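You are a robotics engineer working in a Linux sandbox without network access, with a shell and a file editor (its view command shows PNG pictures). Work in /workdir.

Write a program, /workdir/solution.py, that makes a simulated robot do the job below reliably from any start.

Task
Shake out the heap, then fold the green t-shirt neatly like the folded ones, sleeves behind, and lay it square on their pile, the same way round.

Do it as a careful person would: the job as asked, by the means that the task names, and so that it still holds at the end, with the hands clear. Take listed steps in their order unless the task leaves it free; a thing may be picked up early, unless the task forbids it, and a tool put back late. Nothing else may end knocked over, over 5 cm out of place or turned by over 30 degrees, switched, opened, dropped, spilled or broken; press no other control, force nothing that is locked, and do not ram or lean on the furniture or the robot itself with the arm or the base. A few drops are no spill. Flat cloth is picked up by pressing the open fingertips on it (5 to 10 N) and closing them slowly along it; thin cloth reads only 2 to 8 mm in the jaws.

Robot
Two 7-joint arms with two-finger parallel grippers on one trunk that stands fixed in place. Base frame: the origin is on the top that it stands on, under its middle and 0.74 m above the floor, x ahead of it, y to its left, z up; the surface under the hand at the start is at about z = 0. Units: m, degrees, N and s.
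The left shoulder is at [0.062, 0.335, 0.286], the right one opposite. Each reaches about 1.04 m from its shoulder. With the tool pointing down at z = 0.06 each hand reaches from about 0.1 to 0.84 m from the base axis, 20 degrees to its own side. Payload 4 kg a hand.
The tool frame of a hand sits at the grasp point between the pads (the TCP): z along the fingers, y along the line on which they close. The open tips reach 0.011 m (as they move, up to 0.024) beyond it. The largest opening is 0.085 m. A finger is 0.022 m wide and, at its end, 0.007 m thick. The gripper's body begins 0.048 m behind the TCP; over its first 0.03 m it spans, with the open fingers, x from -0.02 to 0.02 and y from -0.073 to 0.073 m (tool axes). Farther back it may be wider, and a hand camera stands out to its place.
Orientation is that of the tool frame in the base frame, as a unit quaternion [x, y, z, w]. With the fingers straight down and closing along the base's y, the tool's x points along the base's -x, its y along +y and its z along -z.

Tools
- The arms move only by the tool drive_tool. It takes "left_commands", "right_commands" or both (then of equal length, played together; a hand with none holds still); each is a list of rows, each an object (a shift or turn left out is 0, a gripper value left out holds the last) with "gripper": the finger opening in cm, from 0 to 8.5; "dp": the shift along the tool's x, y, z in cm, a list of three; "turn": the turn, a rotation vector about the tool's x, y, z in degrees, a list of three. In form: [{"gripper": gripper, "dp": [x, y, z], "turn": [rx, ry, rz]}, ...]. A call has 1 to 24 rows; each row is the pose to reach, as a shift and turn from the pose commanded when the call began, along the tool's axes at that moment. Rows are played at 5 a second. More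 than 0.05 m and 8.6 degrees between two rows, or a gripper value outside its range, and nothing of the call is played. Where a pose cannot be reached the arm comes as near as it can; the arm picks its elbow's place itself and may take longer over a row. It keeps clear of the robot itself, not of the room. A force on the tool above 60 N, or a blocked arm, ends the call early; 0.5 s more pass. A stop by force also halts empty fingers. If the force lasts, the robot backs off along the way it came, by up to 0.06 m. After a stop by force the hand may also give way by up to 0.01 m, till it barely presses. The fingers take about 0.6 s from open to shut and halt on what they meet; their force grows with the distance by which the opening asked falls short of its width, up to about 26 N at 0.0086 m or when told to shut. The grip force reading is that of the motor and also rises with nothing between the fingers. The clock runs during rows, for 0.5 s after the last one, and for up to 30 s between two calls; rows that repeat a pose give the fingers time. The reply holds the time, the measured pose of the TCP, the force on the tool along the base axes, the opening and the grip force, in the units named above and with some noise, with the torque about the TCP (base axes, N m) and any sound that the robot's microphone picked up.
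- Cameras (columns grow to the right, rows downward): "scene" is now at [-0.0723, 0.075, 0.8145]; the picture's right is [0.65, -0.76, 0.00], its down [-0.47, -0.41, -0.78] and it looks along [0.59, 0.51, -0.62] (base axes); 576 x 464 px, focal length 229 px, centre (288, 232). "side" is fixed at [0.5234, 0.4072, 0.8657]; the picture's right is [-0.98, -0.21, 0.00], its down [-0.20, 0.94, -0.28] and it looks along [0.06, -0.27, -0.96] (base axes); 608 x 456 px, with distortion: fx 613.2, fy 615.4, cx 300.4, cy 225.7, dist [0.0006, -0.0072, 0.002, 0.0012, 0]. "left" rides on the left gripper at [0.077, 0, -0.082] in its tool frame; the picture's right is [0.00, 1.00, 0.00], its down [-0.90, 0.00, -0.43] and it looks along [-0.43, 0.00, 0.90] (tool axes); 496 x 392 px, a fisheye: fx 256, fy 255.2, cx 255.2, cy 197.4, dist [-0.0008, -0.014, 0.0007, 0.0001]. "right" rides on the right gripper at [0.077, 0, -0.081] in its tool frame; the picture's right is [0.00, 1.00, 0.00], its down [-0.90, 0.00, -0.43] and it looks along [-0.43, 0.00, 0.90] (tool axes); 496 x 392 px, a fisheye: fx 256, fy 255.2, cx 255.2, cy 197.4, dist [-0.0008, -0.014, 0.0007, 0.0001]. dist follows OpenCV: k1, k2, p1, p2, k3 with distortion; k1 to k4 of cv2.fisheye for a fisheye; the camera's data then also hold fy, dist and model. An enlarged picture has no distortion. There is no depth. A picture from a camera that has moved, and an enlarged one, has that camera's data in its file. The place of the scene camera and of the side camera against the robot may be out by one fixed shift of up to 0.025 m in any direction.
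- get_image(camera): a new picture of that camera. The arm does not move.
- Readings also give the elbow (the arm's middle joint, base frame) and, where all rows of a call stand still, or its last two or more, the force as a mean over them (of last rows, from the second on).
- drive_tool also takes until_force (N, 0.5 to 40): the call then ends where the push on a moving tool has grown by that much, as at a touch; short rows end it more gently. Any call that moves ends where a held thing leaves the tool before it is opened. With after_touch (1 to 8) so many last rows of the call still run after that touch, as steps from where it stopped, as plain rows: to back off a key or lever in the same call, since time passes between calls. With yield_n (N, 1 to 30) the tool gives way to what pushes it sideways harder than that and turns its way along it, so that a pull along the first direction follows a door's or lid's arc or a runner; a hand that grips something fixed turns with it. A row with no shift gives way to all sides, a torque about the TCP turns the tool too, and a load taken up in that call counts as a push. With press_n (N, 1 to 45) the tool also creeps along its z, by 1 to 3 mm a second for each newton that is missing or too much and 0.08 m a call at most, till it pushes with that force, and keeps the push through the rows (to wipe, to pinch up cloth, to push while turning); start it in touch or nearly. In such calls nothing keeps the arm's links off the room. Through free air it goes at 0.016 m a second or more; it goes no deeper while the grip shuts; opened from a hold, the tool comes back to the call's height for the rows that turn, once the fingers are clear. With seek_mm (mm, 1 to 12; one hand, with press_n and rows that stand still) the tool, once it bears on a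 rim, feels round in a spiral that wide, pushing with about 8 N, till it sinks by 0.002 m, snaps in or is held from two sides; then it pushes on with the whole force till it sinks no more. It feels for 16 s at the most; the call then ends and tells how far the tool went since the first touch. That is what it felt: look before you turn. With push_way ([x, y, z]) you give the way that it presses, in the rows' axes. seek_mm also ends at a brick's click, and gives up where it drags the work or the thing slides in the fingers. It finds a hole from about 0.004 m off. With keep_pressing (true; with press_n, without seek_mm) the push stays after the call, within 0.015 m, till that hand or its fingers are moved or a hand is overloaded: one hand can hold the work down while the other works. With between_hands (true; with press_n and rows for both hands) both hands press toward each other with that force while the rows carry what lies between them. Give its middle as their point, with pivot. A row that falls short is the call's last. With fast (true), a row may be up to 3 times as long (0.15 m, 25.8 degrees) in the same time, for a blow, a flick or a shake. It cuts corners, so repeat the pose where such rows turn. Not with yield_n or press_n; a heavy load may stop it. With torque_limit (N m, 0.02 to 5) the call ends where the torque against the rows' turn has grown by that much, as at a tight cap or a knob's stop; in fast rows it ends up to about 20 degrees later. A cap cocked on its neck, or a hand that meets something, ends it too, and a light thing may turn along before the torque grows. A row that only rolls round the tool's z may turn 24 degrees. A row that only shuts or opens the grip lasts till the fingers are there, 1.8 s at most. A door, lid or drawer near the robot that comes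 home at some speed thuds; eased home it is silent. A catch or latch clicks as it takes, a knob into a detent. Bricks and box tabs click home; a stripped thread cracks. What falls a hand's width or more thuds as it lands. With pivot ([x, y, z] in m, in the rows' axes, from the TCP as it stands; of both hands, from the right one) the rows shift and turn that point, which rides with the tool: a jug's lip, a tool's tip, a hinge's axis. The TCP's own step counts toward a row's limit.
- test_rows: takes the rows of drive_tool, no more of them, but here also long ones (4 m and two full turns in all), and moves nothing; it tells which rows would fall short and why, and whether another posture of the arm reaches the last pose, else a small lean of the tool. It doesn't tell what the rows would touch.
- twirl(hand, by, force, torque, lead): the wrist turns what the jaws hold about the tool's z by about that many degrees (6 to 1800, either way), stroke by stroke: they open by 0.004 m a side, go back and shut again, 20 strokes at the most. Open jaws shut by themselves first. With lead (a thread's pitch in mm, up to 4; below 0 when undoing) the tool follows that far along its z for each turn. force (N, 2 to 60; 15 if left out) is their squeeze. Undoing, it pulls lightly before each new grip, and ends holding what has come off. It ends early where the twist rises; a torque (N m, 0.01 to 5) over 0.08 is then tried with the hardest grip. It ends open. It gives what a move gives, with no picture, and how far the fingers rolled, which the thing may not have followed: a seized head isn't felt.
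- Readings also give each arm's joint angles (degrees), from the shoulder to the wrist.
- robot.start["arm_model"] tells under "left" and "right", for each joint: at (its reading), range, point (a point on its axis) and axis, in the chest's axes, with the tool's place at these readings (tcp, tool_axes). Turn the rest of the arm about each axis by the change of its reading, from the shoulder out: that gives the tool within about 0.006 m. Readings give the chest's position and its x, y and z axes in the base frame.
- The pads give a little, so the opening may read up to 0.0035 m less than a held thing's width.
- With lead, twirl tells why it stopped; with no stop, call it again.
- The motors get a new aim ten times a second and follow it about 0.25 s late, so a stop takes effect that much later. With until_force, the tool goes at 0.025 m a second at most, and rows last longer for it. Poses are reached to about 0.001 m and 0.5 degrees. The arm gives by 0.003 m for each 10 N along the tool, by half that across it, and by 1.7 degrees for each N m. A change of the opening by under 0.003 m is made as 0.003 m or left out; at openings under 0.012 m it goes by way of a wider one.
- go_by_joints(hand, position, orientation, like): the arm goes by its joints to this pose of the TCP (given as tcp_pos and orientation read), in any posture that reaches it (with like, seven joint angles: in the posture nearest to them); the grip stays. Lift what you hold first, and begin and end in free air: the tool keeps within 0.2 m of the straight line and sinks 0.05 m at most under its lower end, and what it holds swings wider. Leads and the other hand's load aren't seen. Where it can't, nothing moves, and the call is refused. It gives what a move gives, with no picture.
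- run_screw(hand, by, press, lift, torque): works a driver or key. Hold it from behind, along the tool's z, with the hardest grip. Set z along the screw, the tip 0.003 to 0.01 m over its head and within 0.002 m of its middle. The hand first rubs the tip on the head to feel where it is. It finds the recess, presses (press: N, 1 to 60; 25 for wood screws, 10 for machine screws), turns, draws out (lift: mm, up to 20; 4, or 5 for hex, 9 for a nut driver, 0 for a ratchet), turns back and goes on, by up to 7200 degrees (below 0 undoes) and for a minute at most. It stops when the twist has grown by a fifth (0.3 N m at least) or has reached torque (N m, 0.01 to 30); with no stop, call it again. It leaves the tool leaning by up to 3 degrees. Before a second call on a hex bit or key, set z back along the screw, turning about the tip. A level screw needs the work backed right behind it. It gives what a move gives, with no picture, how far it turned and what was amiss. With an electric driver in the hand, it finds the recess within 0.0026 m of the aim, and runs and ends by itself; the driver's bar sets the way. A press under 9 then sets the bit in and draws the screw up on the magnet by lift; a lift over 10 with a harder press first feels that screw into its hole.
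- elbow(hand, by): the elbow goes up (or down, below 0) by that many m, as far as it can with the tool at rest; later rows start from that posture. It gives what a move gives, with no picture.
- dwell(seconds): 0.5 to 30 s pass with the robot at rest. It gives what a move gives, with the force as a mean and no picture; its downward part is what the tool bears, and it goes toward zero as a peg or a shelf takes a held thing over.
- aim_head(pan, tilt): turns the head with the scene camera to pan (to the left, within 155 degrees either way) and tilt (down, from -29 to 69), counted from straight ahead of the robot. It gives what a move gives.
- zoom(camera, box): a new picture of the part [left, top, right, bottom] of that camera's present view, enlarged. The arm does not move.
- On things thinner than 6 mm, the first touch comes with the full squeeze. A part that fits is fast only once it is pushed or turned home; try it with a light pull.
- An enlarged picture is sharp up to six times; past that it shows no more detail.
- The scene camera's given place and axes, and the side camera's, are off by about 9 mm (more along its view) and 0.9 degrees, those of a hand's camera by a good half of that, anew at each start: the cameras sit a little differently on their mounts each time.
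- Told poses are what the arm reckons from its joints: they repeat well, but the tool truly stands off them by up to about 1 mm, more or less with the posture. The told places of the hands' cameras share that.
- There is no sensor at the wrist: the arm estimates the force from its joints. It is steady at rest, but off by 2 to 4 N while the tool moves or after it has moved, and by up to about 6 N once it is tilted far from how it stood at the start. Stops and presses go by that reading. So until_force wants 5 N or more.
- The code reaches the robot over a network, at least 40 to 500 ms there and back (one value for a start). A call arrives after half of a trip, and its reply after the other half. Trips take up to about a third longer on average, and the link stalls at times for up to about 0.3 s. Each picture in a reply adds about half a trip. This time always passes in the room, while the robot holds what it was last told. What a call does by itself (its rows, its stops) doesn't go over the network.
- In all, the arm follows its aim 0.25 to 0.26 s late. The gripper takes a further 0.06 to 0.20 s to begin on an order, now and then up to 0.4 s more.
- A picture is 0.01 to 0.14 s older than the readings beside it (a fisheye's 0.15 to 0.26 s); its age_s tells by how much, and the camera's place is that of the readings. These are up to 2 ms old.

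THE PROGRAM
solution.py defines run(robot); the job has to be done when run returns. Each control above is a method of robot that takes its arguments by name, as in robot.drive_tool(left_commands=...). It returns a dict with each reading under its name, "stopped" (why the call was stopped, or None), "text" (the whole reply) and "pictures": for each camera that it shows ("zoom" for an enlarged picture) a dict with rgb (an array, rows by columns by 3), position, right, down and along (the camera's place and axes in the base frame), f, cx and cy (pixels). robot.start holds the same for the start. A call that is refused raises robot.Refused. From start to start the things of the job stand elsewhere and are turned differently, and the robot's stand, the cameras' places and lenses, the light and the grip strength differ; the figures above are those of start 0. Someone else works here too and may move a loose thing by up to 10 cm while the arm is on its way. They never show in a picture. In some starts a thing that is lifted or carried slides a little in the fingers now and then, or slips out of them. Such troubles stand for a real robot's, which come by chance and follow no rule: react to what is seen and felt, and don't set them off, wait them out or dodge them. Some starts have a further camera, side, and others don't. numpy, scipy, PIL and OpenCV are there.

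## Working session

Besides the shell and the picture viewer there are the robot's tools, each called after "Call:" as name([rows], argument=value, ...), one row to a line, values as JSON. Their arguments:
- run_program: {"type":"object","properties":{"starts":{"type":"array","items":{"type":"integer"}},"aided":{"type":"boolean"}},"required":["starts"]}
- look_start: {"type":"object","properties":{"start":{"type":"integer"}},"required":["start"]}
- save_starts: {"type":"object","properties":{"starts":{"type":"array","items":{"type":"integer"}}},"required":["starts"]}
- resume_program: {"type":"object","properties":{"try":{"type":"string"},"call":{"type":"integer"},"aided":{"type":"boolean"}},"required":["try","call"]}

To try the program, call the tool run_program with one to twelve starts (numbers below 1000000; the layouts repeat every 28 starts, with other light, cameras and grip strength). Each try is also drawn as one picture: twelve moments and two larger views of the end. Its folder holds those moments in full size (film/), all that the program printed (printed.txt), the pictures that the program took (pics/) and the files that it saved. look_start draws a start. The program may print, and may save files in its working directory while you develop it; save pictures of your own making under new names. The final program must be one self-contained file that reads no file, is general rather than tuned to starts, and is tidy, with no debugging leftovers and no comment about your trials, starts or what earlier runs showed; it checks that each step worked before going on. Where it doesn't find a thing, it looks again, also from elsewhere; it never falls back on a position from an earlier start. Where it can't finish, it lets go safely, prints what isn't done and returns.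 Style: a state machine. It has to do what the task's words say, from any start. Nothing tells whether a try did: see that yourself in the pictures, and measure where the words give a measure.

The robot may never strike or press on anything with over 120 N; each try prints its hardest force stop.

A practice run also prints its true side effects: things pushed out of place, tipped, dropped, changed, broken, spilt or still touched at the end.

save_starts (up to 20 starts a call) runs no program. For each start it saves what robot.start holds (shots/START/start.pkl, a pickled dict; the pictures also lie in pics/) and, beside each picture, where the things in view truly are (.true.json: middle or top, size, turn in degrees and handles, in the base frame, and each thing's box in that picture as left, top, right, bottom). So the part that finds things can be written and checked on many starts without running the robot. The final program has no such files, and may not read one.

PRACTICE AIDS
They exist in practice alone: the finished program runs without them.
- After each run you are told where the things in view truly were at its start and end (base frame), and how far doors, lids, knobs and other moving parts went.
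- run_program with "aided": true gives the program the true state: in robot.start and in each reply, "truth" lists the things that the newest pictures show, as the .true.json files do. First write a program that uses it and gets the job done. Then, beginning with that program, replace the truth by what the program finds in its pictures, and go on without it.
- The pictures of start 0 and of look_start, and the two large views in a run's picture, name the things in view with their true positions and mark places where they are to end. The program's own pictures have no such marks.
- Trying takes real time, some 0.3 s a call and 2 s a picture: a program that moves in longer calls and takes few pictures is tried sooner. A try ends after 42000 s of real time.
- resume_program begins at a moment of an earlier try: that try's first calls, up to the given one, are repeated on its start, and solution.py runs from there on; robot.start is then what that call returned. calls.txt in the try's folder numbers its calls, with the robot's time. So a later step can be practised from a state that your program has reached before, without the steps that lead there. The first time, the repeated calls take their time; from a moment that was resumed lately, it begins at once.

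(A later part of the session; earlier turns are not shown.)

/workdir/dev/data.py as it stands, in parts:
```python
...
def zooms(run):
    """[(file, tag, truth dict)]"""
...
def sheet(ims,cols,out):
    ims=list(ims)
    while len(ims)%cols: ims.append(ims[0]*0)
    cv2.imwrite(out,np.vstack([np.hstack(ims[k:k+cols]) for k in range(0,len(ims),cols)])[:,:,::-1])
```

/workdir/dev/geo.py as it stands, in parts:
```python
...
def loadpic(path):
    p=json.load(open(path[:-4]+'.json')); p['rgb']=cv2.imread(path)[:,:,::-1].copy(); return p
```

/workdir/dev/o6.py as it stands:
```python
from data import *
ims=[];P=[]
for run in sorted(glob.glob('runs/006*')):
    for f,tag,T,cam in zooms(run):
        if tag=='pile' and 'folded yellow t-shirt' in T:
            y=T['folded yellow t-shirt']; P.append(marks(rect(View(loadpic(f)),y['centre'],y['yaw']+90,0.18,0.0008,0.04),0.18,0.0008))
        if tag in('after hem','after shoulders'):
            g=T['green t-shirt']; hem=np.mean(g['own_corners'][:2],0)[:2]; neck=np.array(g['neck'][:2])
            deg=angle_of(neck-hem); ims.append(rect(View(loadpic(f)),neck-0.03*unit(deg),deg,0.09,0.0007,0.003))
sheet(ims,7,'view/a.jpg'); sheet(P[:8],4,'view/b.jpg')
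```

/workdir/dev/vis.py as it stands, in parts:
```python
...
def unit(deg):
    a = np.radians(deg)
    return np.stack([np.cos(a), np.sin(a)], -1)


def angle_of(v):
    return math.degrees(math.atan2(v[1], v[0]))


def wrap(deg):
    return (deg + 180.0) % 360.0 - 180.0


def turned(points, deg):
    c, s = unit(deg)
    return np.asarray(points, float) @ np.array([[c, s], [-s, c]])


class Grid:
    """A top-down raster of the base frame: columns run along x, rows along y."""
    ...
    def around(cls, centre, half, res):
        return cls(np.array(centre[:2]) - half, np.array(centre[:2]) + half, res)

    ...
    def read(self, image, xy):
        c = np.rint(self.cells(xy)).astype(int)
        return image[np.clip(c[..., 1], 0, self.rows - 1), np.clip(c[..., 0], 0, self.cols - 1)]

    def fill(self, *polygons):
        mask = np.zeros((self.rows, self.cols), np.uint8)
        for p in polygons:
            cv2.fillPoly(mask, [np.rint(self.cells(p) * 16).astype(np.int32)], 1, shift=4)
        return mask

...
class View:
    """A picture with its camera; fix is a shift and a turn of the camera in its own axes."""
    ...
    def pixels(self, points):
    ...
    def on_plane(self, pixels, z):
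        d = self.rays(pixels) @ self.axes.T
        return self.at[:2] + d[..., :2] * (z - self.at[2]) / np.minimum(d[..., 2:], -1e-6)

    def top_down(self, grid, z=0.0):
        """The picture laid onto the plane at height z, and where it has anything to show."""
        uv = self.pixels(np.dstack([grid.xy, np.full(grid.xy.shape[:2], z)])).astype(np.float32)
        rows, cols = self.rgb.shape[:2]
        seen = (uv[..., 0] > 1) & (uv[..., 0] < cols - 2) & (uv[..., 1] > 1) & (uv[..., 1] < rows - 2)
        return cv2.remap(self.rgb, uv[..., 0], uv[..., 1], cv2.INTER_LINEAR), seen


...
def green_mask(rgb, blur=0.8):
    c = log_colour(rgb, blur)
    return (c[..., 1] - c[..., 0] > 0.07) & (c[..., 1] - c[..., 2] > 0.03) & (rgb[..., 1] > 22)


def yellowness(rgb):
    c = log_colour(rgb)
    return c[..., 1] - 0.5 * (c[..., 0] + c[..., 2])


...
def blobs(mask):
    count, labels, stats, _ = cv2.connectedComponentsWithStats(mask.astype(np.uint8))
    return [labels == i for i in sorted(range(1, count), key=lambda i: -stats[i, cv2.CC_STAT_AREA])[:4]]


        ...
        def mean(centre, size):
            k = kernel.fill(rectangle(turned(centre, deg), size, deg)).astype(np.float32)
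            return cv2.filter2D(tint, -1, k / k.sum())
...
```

View /workdir/view/a.jpg

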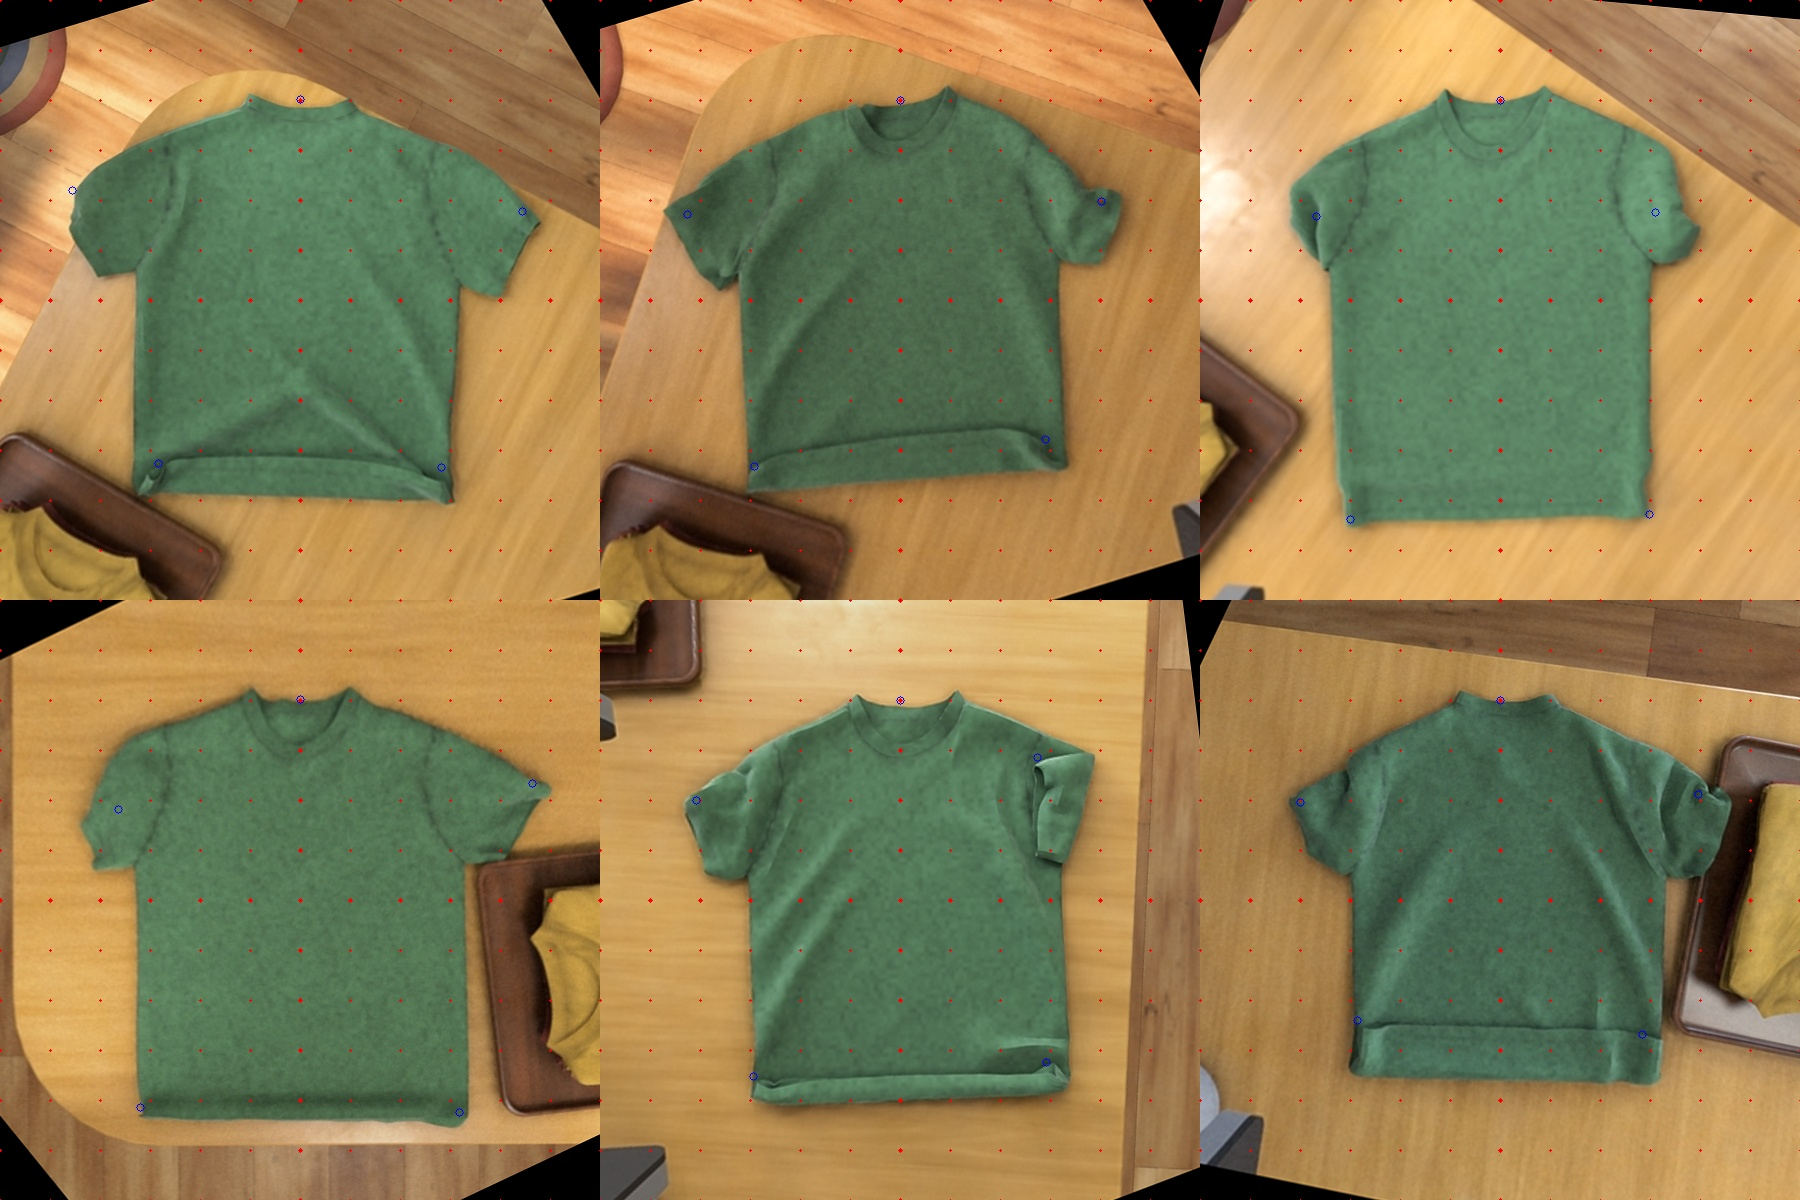

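View /workdir/view/b.jpg

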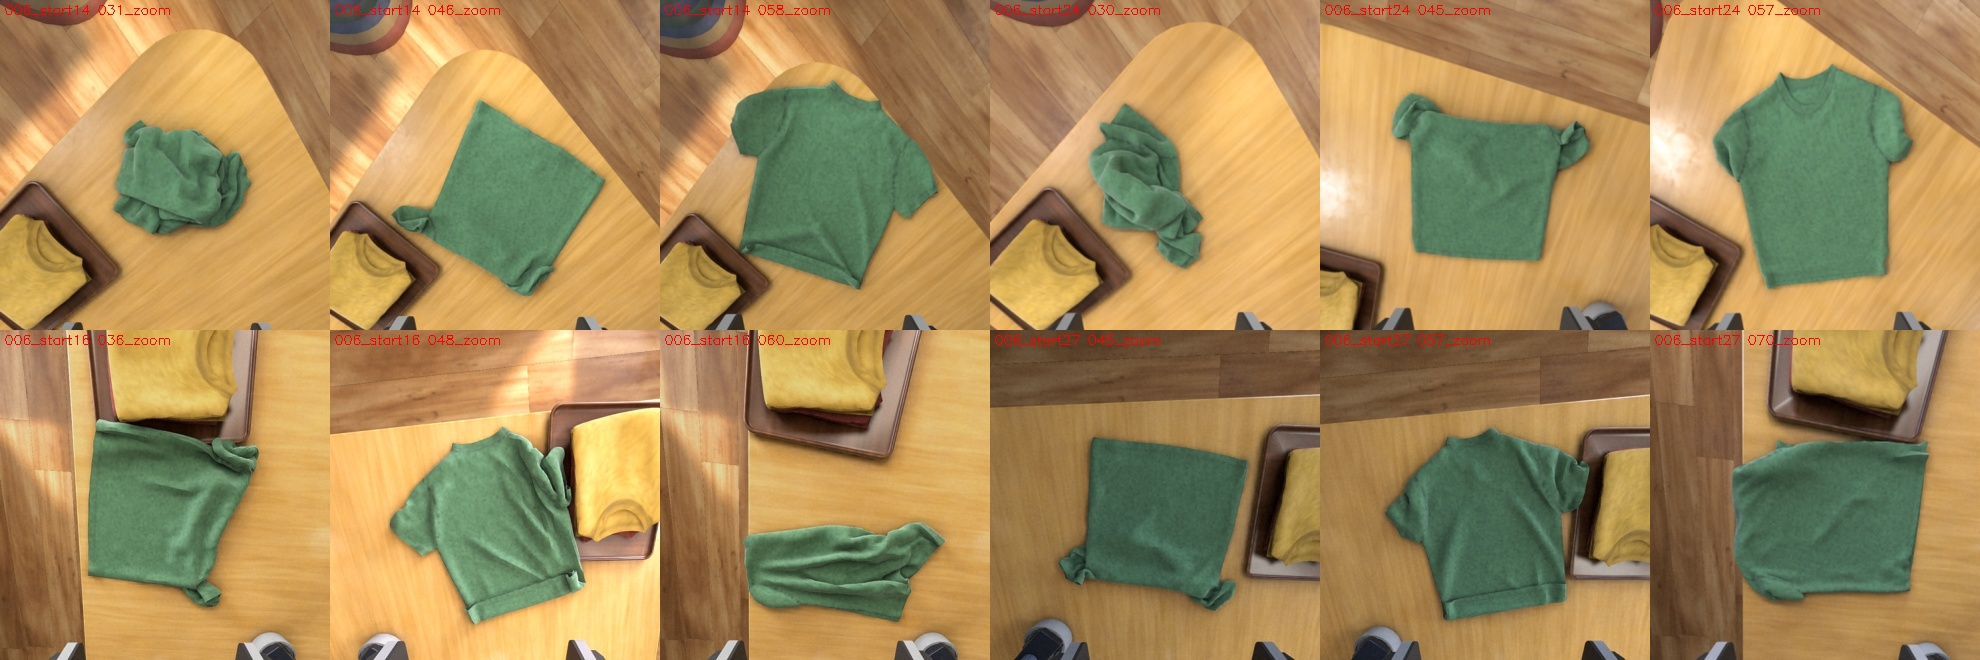

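```bash
cd /workdir; python3 dev/o6.py && python3 -c "
import cv2
a=cv2.imread('view/a.jpg'); b=cv2.imread('view/b.jpg'); b=cv2.resize(b,(a.shape[1],int(b.shape[0]*a.shape[1]/b.shape[1])))
import numpy as np; cv2.imwrite('view/c.jpg',np.vstack([a,b[:b.shape[0]//2]]))"
```

```text
(no output)
```

View /workdir/view/c.jpg

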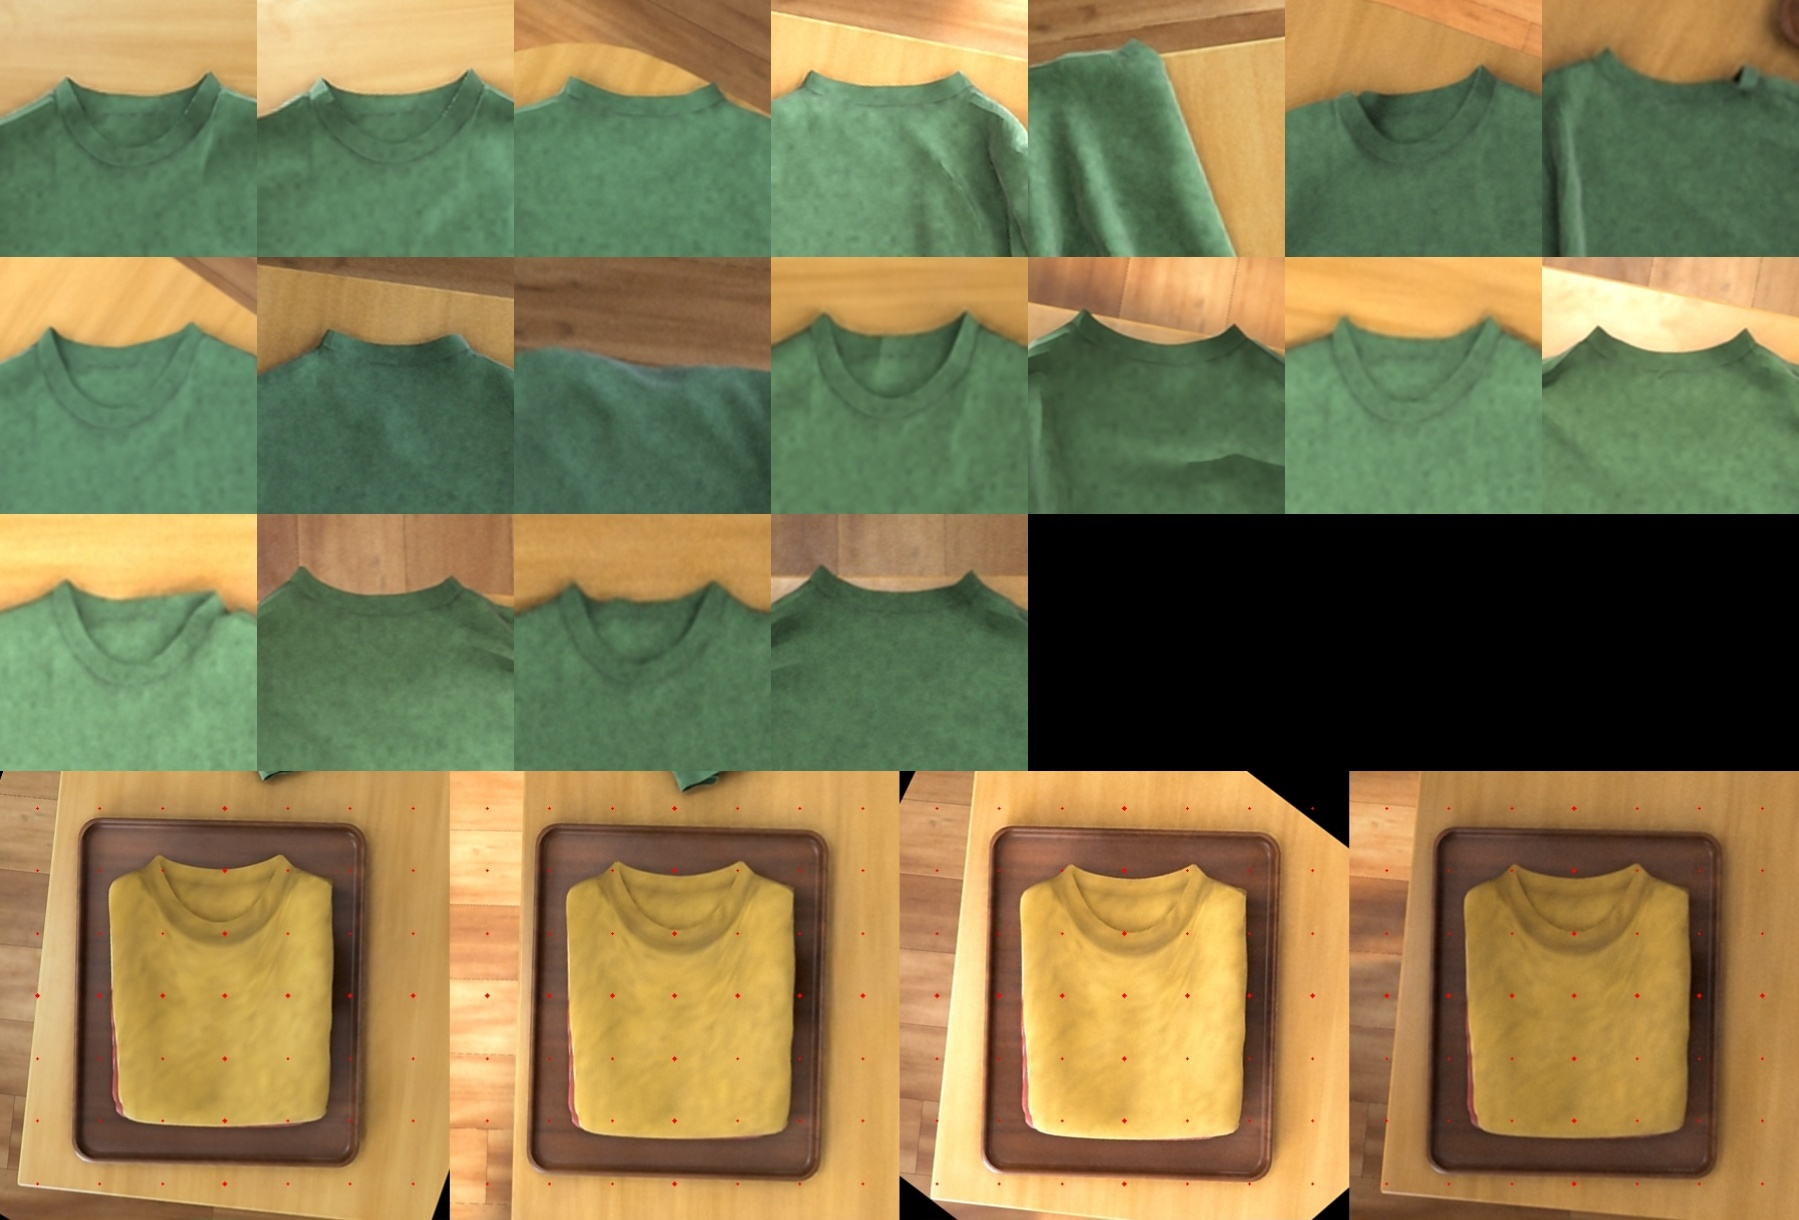

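```bash
cd /workdir; cat > dev/cloth.py <<'E'
from vis import *
from scipy.ndimage import gaussian_filter1d, map_coordinates
from scipy.optimize import least_squares
from scipy.spatial import cKDTree

BODY_WIDTH, BODY_LENGTH = 0.322, 0.438
PILE_SIZE, PILE_TOP = (0.186, 0.226), 0.048


class Frame:
    """Axes on the table: y runs in the direction `up`, x to the right of it."""

    def __init__(self, origin, up):
        self.origin, self.up = np.asarray(origin, float)[:2], float(up)

    def world(self, local):
        return self.origin + turned(local, self.up - 90)

    def local(self, world):
        return turned(np.asarray(world)[..., :2] - self.origin, 90 - self.up)

    def moved(self, x=0.0, y=0.0, turn=0.0):
        return Frame(self.world((x, y)), self.up + turn)


def trace(corners, step=0.01):
    """Evenly spaced points along a broken line."""
    corners = np.asarray(corners, float)
    run = np.append(0, np.linalg.norm(np.diff(corners, axis=0), axis=1).cumsum())
    at = np.linspace(0, run[-1], int(run[-1] / step) + 1)
    return np.column_stack([np.interp(at, run, corners[:, k]) for k in (0, 1)])


def mirrored(half):
    half = np.asarray(half, float)
    return np.vstack([half[::-1] * [-1, 1], half])


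HEM_LINE = trace(mirrored([(0, 0), (BODY_WIDTH / 2, 0.004), (BODY_WIDTH / 2 - 0.004, 0.2)]))
NECK_LINE = trace(mirrored([(0, -0.011), (0.03, -0.008), (0.052, 0), (0.064, -0.014), (0.09, -0.025)]), 0.004)
PILE_LINE = trace(mirrored([(0, -0.113), (0.084, -0.108), (0.091, 0.02), (0.09, 0.089), (0.064, 0.098),
                            (0.051, 0.111), (0.03, 0.102), (0, 0.099)]), 0.005)


def rim_of(mask):
    contours, _ = cv2.findContours(mask.astype(np.uint8), cv2.RETR_EXTERNAL, cv2.CHAIN_APPROX_NONE)
    return max(contours, key=cv2.contourArea)[:, 0].astype(float) if contours else np.zeros((0, 2))


class Outline:
    """The silhouette of one thing, seen from above."""

    def __init__(self, view, grid, mask, seen):
        self.view, self.grid = view, grid
        self.points = grid.world(rim_of(mask))
        mask = grid.fill(self.points) if len(self.points) else np.zeros_like(mask)
        self.field = cv2.GaussianBlur(grid.depth(mask).astype(np.float32), (0, 0), 1.0)
        self.area = mask.sum() * grid.res ** 2
        self.centre = grid.xy[mask > 0].mean(0) if self.area else grid.xy.mean((0, 1))
        inside = cv2.erode(seen.astype(np.uint8), np.ones((5, 5)), borderValue=0)
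        self.whole = self.area > 0.004 and (grid.read(inside, self.points) == 0).sum() < 8

    @classmethod
    def of_shirt(cls, view, centre, z):
        grid = Grid.around(centre, 0.44, 0.002)
        rgb, seen = view.top_down(grid, z)
        mask = cv2.morphologyEx((green_mask(rgb, 0.6) & seen).astype(np.uint8), cv2.MORPH_OPEN, np.ones((2, 2)))
        return cls(view, grid, mask, seen)

    def depth(self, xy):
        cells = self.grid.cells(xy)
        return map_coordinates(self.field, [cells[..., 1], cells[..., 0]], order=1, mode='nearest')

    def match(self, frame, line, slack=0.006):
        """The share of a line that runs along the outline."""
        return float(np.mean(np.exp(-0.5 * (self.depth(frame.world(line)) / slack) ** 2)))

    def settle(self, frame, line, slack=0.005):
        """Move the frame till the line lies on the outline."""
        def off(p):
            return self.depth(frame.moved(p[0], p[1], p[2] * 300).world(line))
        p = least_squares(off, np.zeros(3), loss='cauchy', f_scale=slack, diff_step=None, x_scale=0.01, max_nfev=30).x
        return frame.moved(p[0], p[1], p[2] * 300)

    def seek(self, line, anchor, facing, slack):
        """The frame in which the line fits best; its point `anchor` faces the outside in the direction `facing`."""
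        smooth = gaussian_filter1d(self.points, 12, axis=0, mode='wrap')
        along = np.roll(smooth, -1, 0) - np.roll(smooth, 1, 0)
        frames = [Frame(p, angle_of(t) + 180 - facing).moved(*-np.array(anchor)) for p, t in zip(self.points[::4], along[::4])]
        frames.sort(key=lambda f: -self.match(f, line, 2 * slack))
        return max((self.settle(f, line, slack) for f in frames[:16]), key=lambda f: self.match(f, line, slack))

    def edge(self, frame, axis, sign, low, high):
        """Where the outline ends along one axis of the frame, between two values of the other."""
        local = frame.local(self.points)
        steps = np.linspace(low, high, max(3, int((high - low) / 0.005)))
        near = np.abs(local[:, 1 - axis] - steps[:, None]) < 0.003
        return sign * float(np.median(np.where(near, sign * local[:, axis], -1).max(1)))

    def tips(self):
        """Pairs of far-apart corners that stick out, the best first: (point, outward direction) twice."""
        points = self.points[::2]
        ring = 0.035 * unit(np.arange(0, 360, 10))
        inside = self.depth(points[:, None] + ring) > 0
        sharp = 1 - inside.mean(1)
        outward = np.degrees(np.arctan2(*(-(inside[..., None] * ring).sum(1)).T[::-1]))
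        picks = []
        for k in np.argsort(-sharp - 0.3 * np.linalg.norm(points - self.centre, axis=1)):
            if sharp[k] > 0.56 and all(np.linalg.norm(points[k] - points[j]) > 0.04 for j in picks):
                picks.append(k)
        pairs = [(a, b) for a in picks for b in picks if a < b]
        pairs.sort(key=lambda p: -np.linalg.norm(points[p[0]] - points[p[1]]) - 0.3 * (sharp[p[0]] + sharp[p[1]]))
        return [[(points[k], outward[k]) for k in pair] for pair in pairs]


def collar_mark(view, neck, z):
    """How plainly the deep arc of a front neckline shows below the neck; a plain back gives about 2."""
    res = 0.001
    local = Grid((-0.09, -0.1), (0.09, 0.0), res)
    uv = view.pixels(np.dstack([neck.world(local.xy), np.full(local.xy.shape[:2], z)])).astype(np.float32)
    grey = np.log(cv2.remap(view.rgb.astype(np.float32).sum(2), uv[..., 0], uv[..., 1], cv2.INTER_LINEAR) + 20)
    dark = cv2.GaussianBlur(grey, (0, 0), 4.0) - cv2.GaussianBlur(grey, (0, 0), 1.0)
    dark = np.clip(dark / (1.48 * np.median(np.abs(dark[:60])) + 1e-4), -3, 3)
    arc = unit(np.linspace(205, 335, 60))
    best = 0.0
    for shift in np.arange(-0.012, 0.0121, 0.002):
        for wide in np.arange(0.036, 0.0581, 0.002):
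            deep = np.arange(0.036, 0.0661, 0.001)[:, None, None]
            inner = arc * np.dstack([np.full_like(deep, wide), deep]) + [shift, 0]
            score = local.read(dark, inner).mean(1) + local.read(dark, inner + 0.0135 * arc).mean(1)
            best = max(best, score.max())
    return float(best)


class Shirt:
    """What an outline tells of the shirt: its hem and, if it lies open, its neck."""

    def __init__(self, outline):
        self.outline = outline
        self.hem = outline.seek(HEM_LINE, (0, 0), -90, 0.008)
        self.hem_fit = outline.match(self.hem, HEM_LINE, 0.01)
        top = outline.edge(self.hem, 1, 1, -0.06, 0.06)
        necks = [outline.settle(self.hem.moved(x, top + 0.008), NECK_LINE, 0.003) for x in (-0.04, -0.02, 0, 0.02, 0.04)]
        self.neck = max(necks, key=lambda f: outline.match(f, NECK_LINE, 0.003))
        self.neck_fit = outline.match(self.neck, NECK_LINE, 0.005)
        self.axis = Frame(self.hem.origin, angle_of(self.neck.origin - self.hem.origin))
        self.length = self.axis.local(self.neck.origin)[1]

    def sleeve(self, side):
        """The outermost upper point of a sleeve, in the shirt's axes."""
        local = self.axis.local(self.outline.points)
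        local = local[(local[:, 1] > self.length - 0.2) & (local[:, 1] < self.length - 0.04)]
        return local[(side * local[:, 0] + 0.25 * local[:, 1]).argmax()]


def find_pile(view, centre):
    """The top shirt of the pile: its frame, y toward the collar, and how well its outline fits."""
    grid = Grid.around(centre, 0.3, 0.002)
    rgb, seen = view.top_down(grid, PILE_TOP - 0.008)
    tint = np.where(green_mask(rgb), 0, yellowness(rgb))
    middle = np.median(tint[np.linalg.norm(grid.xy - centre, axis=-1) < 0.05])
    best = (0.0, None)
    for share in (0.8, 0.65, 0.5, 0.35):
        mask = cv2.morphologyEx(((tint > share * middle) & seen).astype(np.uint8), cv2.MORPH_OPEN, np.ones((3, 3)))
        for blob in blobs(mask):
            outline = Outline(view, grid, blob, seen)
            if 0.028 < outline.area < 0.048:
                frame = outline.seek(PILE_LINE, (0, -0.113), -90, 0.003)
                best = max(best, (outline.match(frame, PILE_LINE, 0.004), frame), key=lambda b: b[0])
    return best


def camera_fix(pics, z):
    """The shift and turn of a hand's camera under which its pictures of the flat shirt agree."""
    rims = [gaussian_filter1d(rim_of(green_mask(np.asarray(p['rgb']))), 2, axis=0, mode='wrap') for p in pics]
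    usual = np.array([0.004] * 3 + [0.006] * 3)

    def misfit(fix):
        curves = [View(p, fix * usual).on_plane(rim, z) for p, rim in zip(pics, rims)]
        gaps = []
        for curve, other in zip(curves, curves[1:] + curves[:1]):
            near = cKDTree(other).query(curve[::8])[1]
            along = np.roll(other, -2, 0)[near] - np.roll(other, 2, 0)[near]
            gap = curve[::8] - other[near]
            gaps.append((gap[:, 0] * along[:, 1] - gap[:, 1] * along[:, 0]) / (np.linalg.norm(along, axis=1) + 1e-9))
        return np.concatenate([*gaps, 0.0015 * fix, 0.0015 * fix, 0.0015 * fix])

    fix = np.zeros(6)
    for slack in (0.006, 0.0015):
        fix = least_squares(misfit, fix, loss='cauchy', f_scale=slack, max_nfev=25).x
    return fix * usual
E
cat > dev/t2.py <<'E'
from data import *
from cloth import *
import time
np.set_printoptions(precision=3,suppress=True)
ims=[]
for run in sorted(glob.glob('runs/006*')):
    for f,tag,T,cam in zooms(run):
        v=View(loadpic(f)); t=time.time()
        if tag=='pile':
            y=T.get('folded yellow t-shirt')
            if not y: continue
            s,fr=find_pile(v,np.array(y['centre'][:2])+[0.02,-0.01]); print(run[5:],tag,'%.2f'%s, fr and (fr.origin-y['centre'][:2], round(wrap(fr.up-y['yaw']-90),1)),'t %.1f'%(time.time()-t)); continue
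        g=T['green t-shirt']; o=Outline.of_shirt(v,g['centre'],0.004); C=np.array(g['own_corners'])[:,:2]
        im=v.top_down(o.grid,0.004)[0]; px=lambda p: tuple(np.rint(o.grid.cells(p)).astype(int))
        for p in o.points: cv2.circle(im,px(p),0,(255,255,255))
        if tag in('heap','pulled'):
            P=o.tips()[0]; print(run[5:],tag,o.whole,'%.3f'%o.area,[np.linalg.norm(C[2:]-p,axis=1).min().round(3) for p,d in P])
            for p,d in P: cv2.line(im,px(p),px(p+0.04*unit(d)),(255,0,0),2)
            for p in C[2:]: cv2.circle(im,px(p),3,(0,0,255))
        S=Shirt(o); m=collar_mark(v,S.neck,0.003); a,b=C[1]-C[0],np.array(g['neck'][:2])-C[0]
        print(run[5:],tag,o.whole,'area %.3f hem %.2f neck %.2f len %.3f skew %.0f mark %.2f'%(o.area,S.hem_fit,S.neck_fit,S.length,wrap(S.axis.up-S.hem.up),m),'front' if a[0]*b[1]-a[1]*b[0]>0 else 'back', S.hem.local(C[:2]).ravel(),'t %.1f'%(time.time()-t))
        for p in S.hem.world(HEM_LINE): cv2.circle(im,px(p),1,(255,0,0))
        for p in S.neck.world(NECK_LINE): cv2.circle(im,px(p),1,(0,0,255))
        im=im[50:-50,50:-50][::-1].copy(); cv2.putText(im,run[14:]+tag,(3,12),0,0.5,(0,0,0)); ims.append(cv2.resize(im,(220,220),interpolation=cv2.INTER_AREA))
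sheet(ims,9,'view/a.jpg')
E
python3 dev/t2.py
```

```text
006_start0 pile 0.87 (array([ 0.006, -0.002]), 1.3) t 0.2
006_start0 heap True 0.029 [np.float64(0.013), np.float64(0.03)]
006_start0 heap True area 0.029 hem 0.35 neck 0.77 len 0.167 skew -20 mark 0.81 back [0.001 0.011 0.04  0.074] t 0.2
006_start0 pulled True 0.037 [np.float64(0.012), np.float64(0.03)]
006_start0 pulled True area 0.037 hem 0.47 neck 0.79 len 0.177 skew -22 mark 0.57 front [0.11  0.127 0.034 0.098] t 0.2
006_start0 after sleeves True area 0.089 hem 0.97 neck 0.68 len 0.285 skew -13 mark 0.59 back [ 0.162  0.013 -0.142  0.018] t 0.1
006_start0 after hem True area 0.127 hem 0.97 neck 0.92 len 0.405 skew -1 mark 2.33 front [-0.159  0.027  0.135  0.03 ] t 0.1
006_start0 after shoulders True area 0.132 hem 0.93 neck 0.90 len 0.425 skew -1 mark 2.50 front [-0.154  0.003  0.14   0.012] t 0.1
006_start14 pile 0.96 (array([-0.005, -0.003]), 0.8) t 0.2
006_start14 heap True 0.030 [np.float64(0.023), np.float64(0.02)]
006_start14 heap True area 0.030 hem 0.35 neck 0.78 len 0.169 skew -19 mark 0.79 back [-0.014  0.015  0.025  0.077] t 0.1
006_start14 pulled True 0.040 [np.float64(0.019), np.float64(0.02)]
006_start14 pulled True area 0.040 hem 0.51 neck 0.73 len 0.165 skew 5 mark 0.42 back [0.139 0.007 0.095 0.068] t 0.1
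006_start14 after sleeves True area 0.104 hem 0.99 neck 0.75 len 0.339 skew 10 mark 0.65 front [-0.159 -0.001  0.156  0.   ] t 0.1
006_start14 after hem True area 0.134 hem 0.98 neck 0.98 len 0.400 skew 0 mark 0.65 back [ 0.153  0.033 -0.131  0.028] t 0.1
006_start16 pile 0.95 (array([-0.004,  0.008]), 0.8) t 0.2
006_start16 heap True 0.029 [np.float64(0.015), np.float64(0.03)]
006_start16 heap True area 0.029 hem 0.35 neck 0.80 len 0.168 skew -20 mark 0.82 back [-0.019  0.018  0.021  0.079] t 0.1
006_start16 after sleeves True area 0.096 hem 0.92 neck 0.72 len 0.304 skew -8 mark 1.30 front [-0.151  0.014  0.153  0.008] t 0.1
006_start16 after hem True area 0.114 hem 0.79 neck 0.98 len 0.380 skew -2 mark 0.61 back [ 0.146  0.053 -0.131  0.041] t 0.1
006_start16 after shoulders True area 0.078 hem 0.65 neck 0.71 len 0.197 skew -16 mark 0.83 back [-0.294  0.034 -0.214  0.222] t 0.1
006_start2 pile 0.93 (array([-0.004, -0.001]), 1.3) t 0.2
006_start2 heap True 0.029 [np.float64(0.023), np.float64(0.02)]
006_start2 heap True area 0.029 hem 0.35 neck 0.79 len 0.167 skew -21 mark 0.79 back [-0.012  0.018  0.029  0.078] t 0.2
006_start2 pulled True 0.036 [np.float64(0.023), np.float64(0.022)]
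006_start2 pulled True area 0.036 hem 0.44 neck 0.72 len 0.134 skew -1 mark 0.74 back [-0.139  0.042 -0.063  0.064] t 0.2
006_start2 after sleeves True area 0.089 hem 0.98 neck 0.69 len 0.284 skew 12 mark 0.73 back [ 0.156  0.005 -0.166  0.004] t 0.1
006_start2 after hem True area 0.124 hem 0.98 neck 0.84 len 0.384 skew -2 mark 3.15 front [-0.151  0.022  0.141  0.03 ] t 0.1
006_start2 after shoulders True area 0.127 hem 0.83 neck 0.74 len 0.424 skew 1 mark 0.61 back [ 0.136  0.008 -0.156  0.013] t 0.1
006_start24 pile 0.86 (array([-0.003,  0.   ]), 1.8) t 0.3
006_start24 heap True 0.029 [np.float64(0.016), np.float64(0.026)]
006_start24 heap True area 0.029 hem 0.35 neck 0.79 len 0.166 skew -20 mark 0.69 back [-0.007  0.017  0.033  0.078] t 0.1
006_start24 pulled True 0.038 [np.float64(0.011), np.float64(0.027)]
006_start24 pulled True area 0.038 hem 0.52 neck 0.77 len 0.174 skew -19 mark 0.45 front [0.105 0.129 0.039 0.084] t 0.2
006_start24 after sleeves True area 0.099 hem 0.97 neck 0.71 len 0.311 skew -13 mark 0.85 front [-0.15   0.007  0.159  0.007] t 0.1
006_start24 after hem True area 0.134 hem 0.94 neck 0.93 len 0.429 skew -1 mark 2.48 front [-0.142  0.001  0.158 -0.001] t 0.1
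006_start25 pile 0.85 (array([-0.002,  0.001]), 1.4) t 0.2
006_start25 heap True 0.029 [np.float64(0.015), np.float64(0.022)]
006_start25 heap True area 0.029 hem 0.35 neck 0.78 len 0.166 skew -20 mark 0.87 back [-0.006  0.01   0.033  0.072] t 0.1
006_start27 pile 0.95 (array([ 0.001, -0.007]), 0.8) t 0.3
006_start27 heap True 0.030 [np.float64(0.03), np.float64(0.017)]
006_start27 heap True area 0.030 hem 0.36 neck 0.78 len 0.170 skew -20 mark 0.70 back [-0.005  0.017  0.035  0.077] t 0.1
006_start27 pulled True 0.039 [np.float64(0.031), np.float64(0.013)]
006_start27 pulled True area 0.039 hem 0.52 neck 0.79 len 0.185 skew -24 mark 0.68 front [0.117 0.125 0.05  0.094] t 0.1
006_start27 after sleeves True area 0.100 hem 0.99 neck 0.66 len 0.306 skew -10 mark 0.59 front [-0.152  0.012  0.159  0.012] t 0.1
006_start27 after hem True area 0.122 hem 0.93 neck 0.86 len 0.386 skew -0 mark 0.79 back [ 0.137  0.045 -0.149  0.053] t 0.1
006_start27 after shoulders True area 0.125 hem 0.98 neck 0.75 len 0.417 skew 2 mark 0.92 back [ 0.156  0.012 -0.143  0.005] t 0.1
006_start6 pile 0.95 (array([0.004, 0.001]), 2.2) t 0.2
006_start6 heap True 0.031 [np.float64(0.019), np.float64(0.028)]
006_start6 heap True area 0.031 hem 0.36 neck 0.76 len 0.173 skew -20 mark 0.91 back [-0.011  0.014  0.029  0.075] t 0.1
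006_start6 after sleeves True area 0.107 hem 0.99 neck 0.65 len 0.323 skew -10 mark 0.48 front [-0.157  0.012  0.162  0.007] t 0.1
006_start6 after hem True area 0.141 hem 0.94 neck 0.88 len 0.440 skew 0 mark 2.80 front [-0.141  0.009  0.154  0.011] t 0.1
006_start6 after shoulders True area 0.128 hem 0.89 neck 0.75 len 0.426 skew -2 mark 0.75 back [ 0.146  0.019 -0.147  0.009] t 0.1
006_start7 pile 0.81 (array([-0.005, -0.001]), 1.4) t 0.2
006_start7 heap True 0.029 [np.float64(0.02), np.float64(0.021)]
006_start7 heap True area 0.029 hem 0.35 neck 0.77 len 0.166 skew -20 mark 0.88 back [-0.009  0.012  0.03   0.074] t 0.1
006_start7 after sleeves True area 0.104 hem 0.99 neck 0.72 len 0.327 skew 13 mark 0.87 front [-0.159  0.003  0.159  0.005] t 0.1
006_start7 after hem True area 0.136 hem 0.95 neck 0.91 len 0.433 skew -0 mark 2.29 front [-0.146 -0.003  0.153  0.001] t 0.1
006_start7 after shoulders True area 0.124 hem 0.62 neck 0.65 len 0.301 skew 1 mark 0.98 back [-0.135  0.006 -0.123  0.291] t 0.1
006_start8 pile 0.95 (array([-0.002,  0.003]), 1.1) t 0.2
006_start8 heap True 0.030 [np.float64(0.024), np.float64(0.028)]
006_start8 heap True area 0.030 hem 0.36 neck 0.80 len 0.169 skew -20 mark 0.76 back [-0.011  0.022  0.029  0.083] t 0.1
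006_start8 after sleeves True area 0.107 hem 0.99 neck 0.73 len 0.346 skew 18 mark 0.64 front [-0.165  0.015  0.15   0.011] t 0.1
006_start8 after hem True area 0.139 hem 0.92 neck 0.95 len 0.434 skew -0 mark 2.91 front [-0.149  0.009  0.139  0.01 ] t 0.1
006_start8 after shoulders True area 0.133 hem 0.87 neck 0.86 len 0.429 skew 2 mark 0.78 back [ 0.122  0.021 -0.134  0.01 ] t 0.1
006_start9 pile 0.95 (array([-0.002,  0.004]), 1.8) t 0.2
006_start9 heap True 0.030 [np.float64(0.026), np.float64(0.022)]
006_start9 heap True area 0.030 hem 0.36 neck 0.79 len 0.169 skew -20 mark 0.79 back [-0.01   0.018  0.03   0.08 ] t 0.1
006_start9 after sleeves True area 0.106 hem 0.98 neck 0.67 len 0.326 skew -11 mark 0.62 front [-0.162  0.013  0.157  0.012] t 0.1
006_start9 after hem True area 0.144 hem 0.93 neck 0.92 len 0.430 skew 1 mark 2.53 front [-0.163  0.014  0.155  0.011] t 0.1
006_start9 after shoulders True area 0.135 hem 0.92 neck 0.90 len 0.435 skew 1 mark 0.53 back [ 0.164  0.003 -0.144  0.032] t 0.1
```

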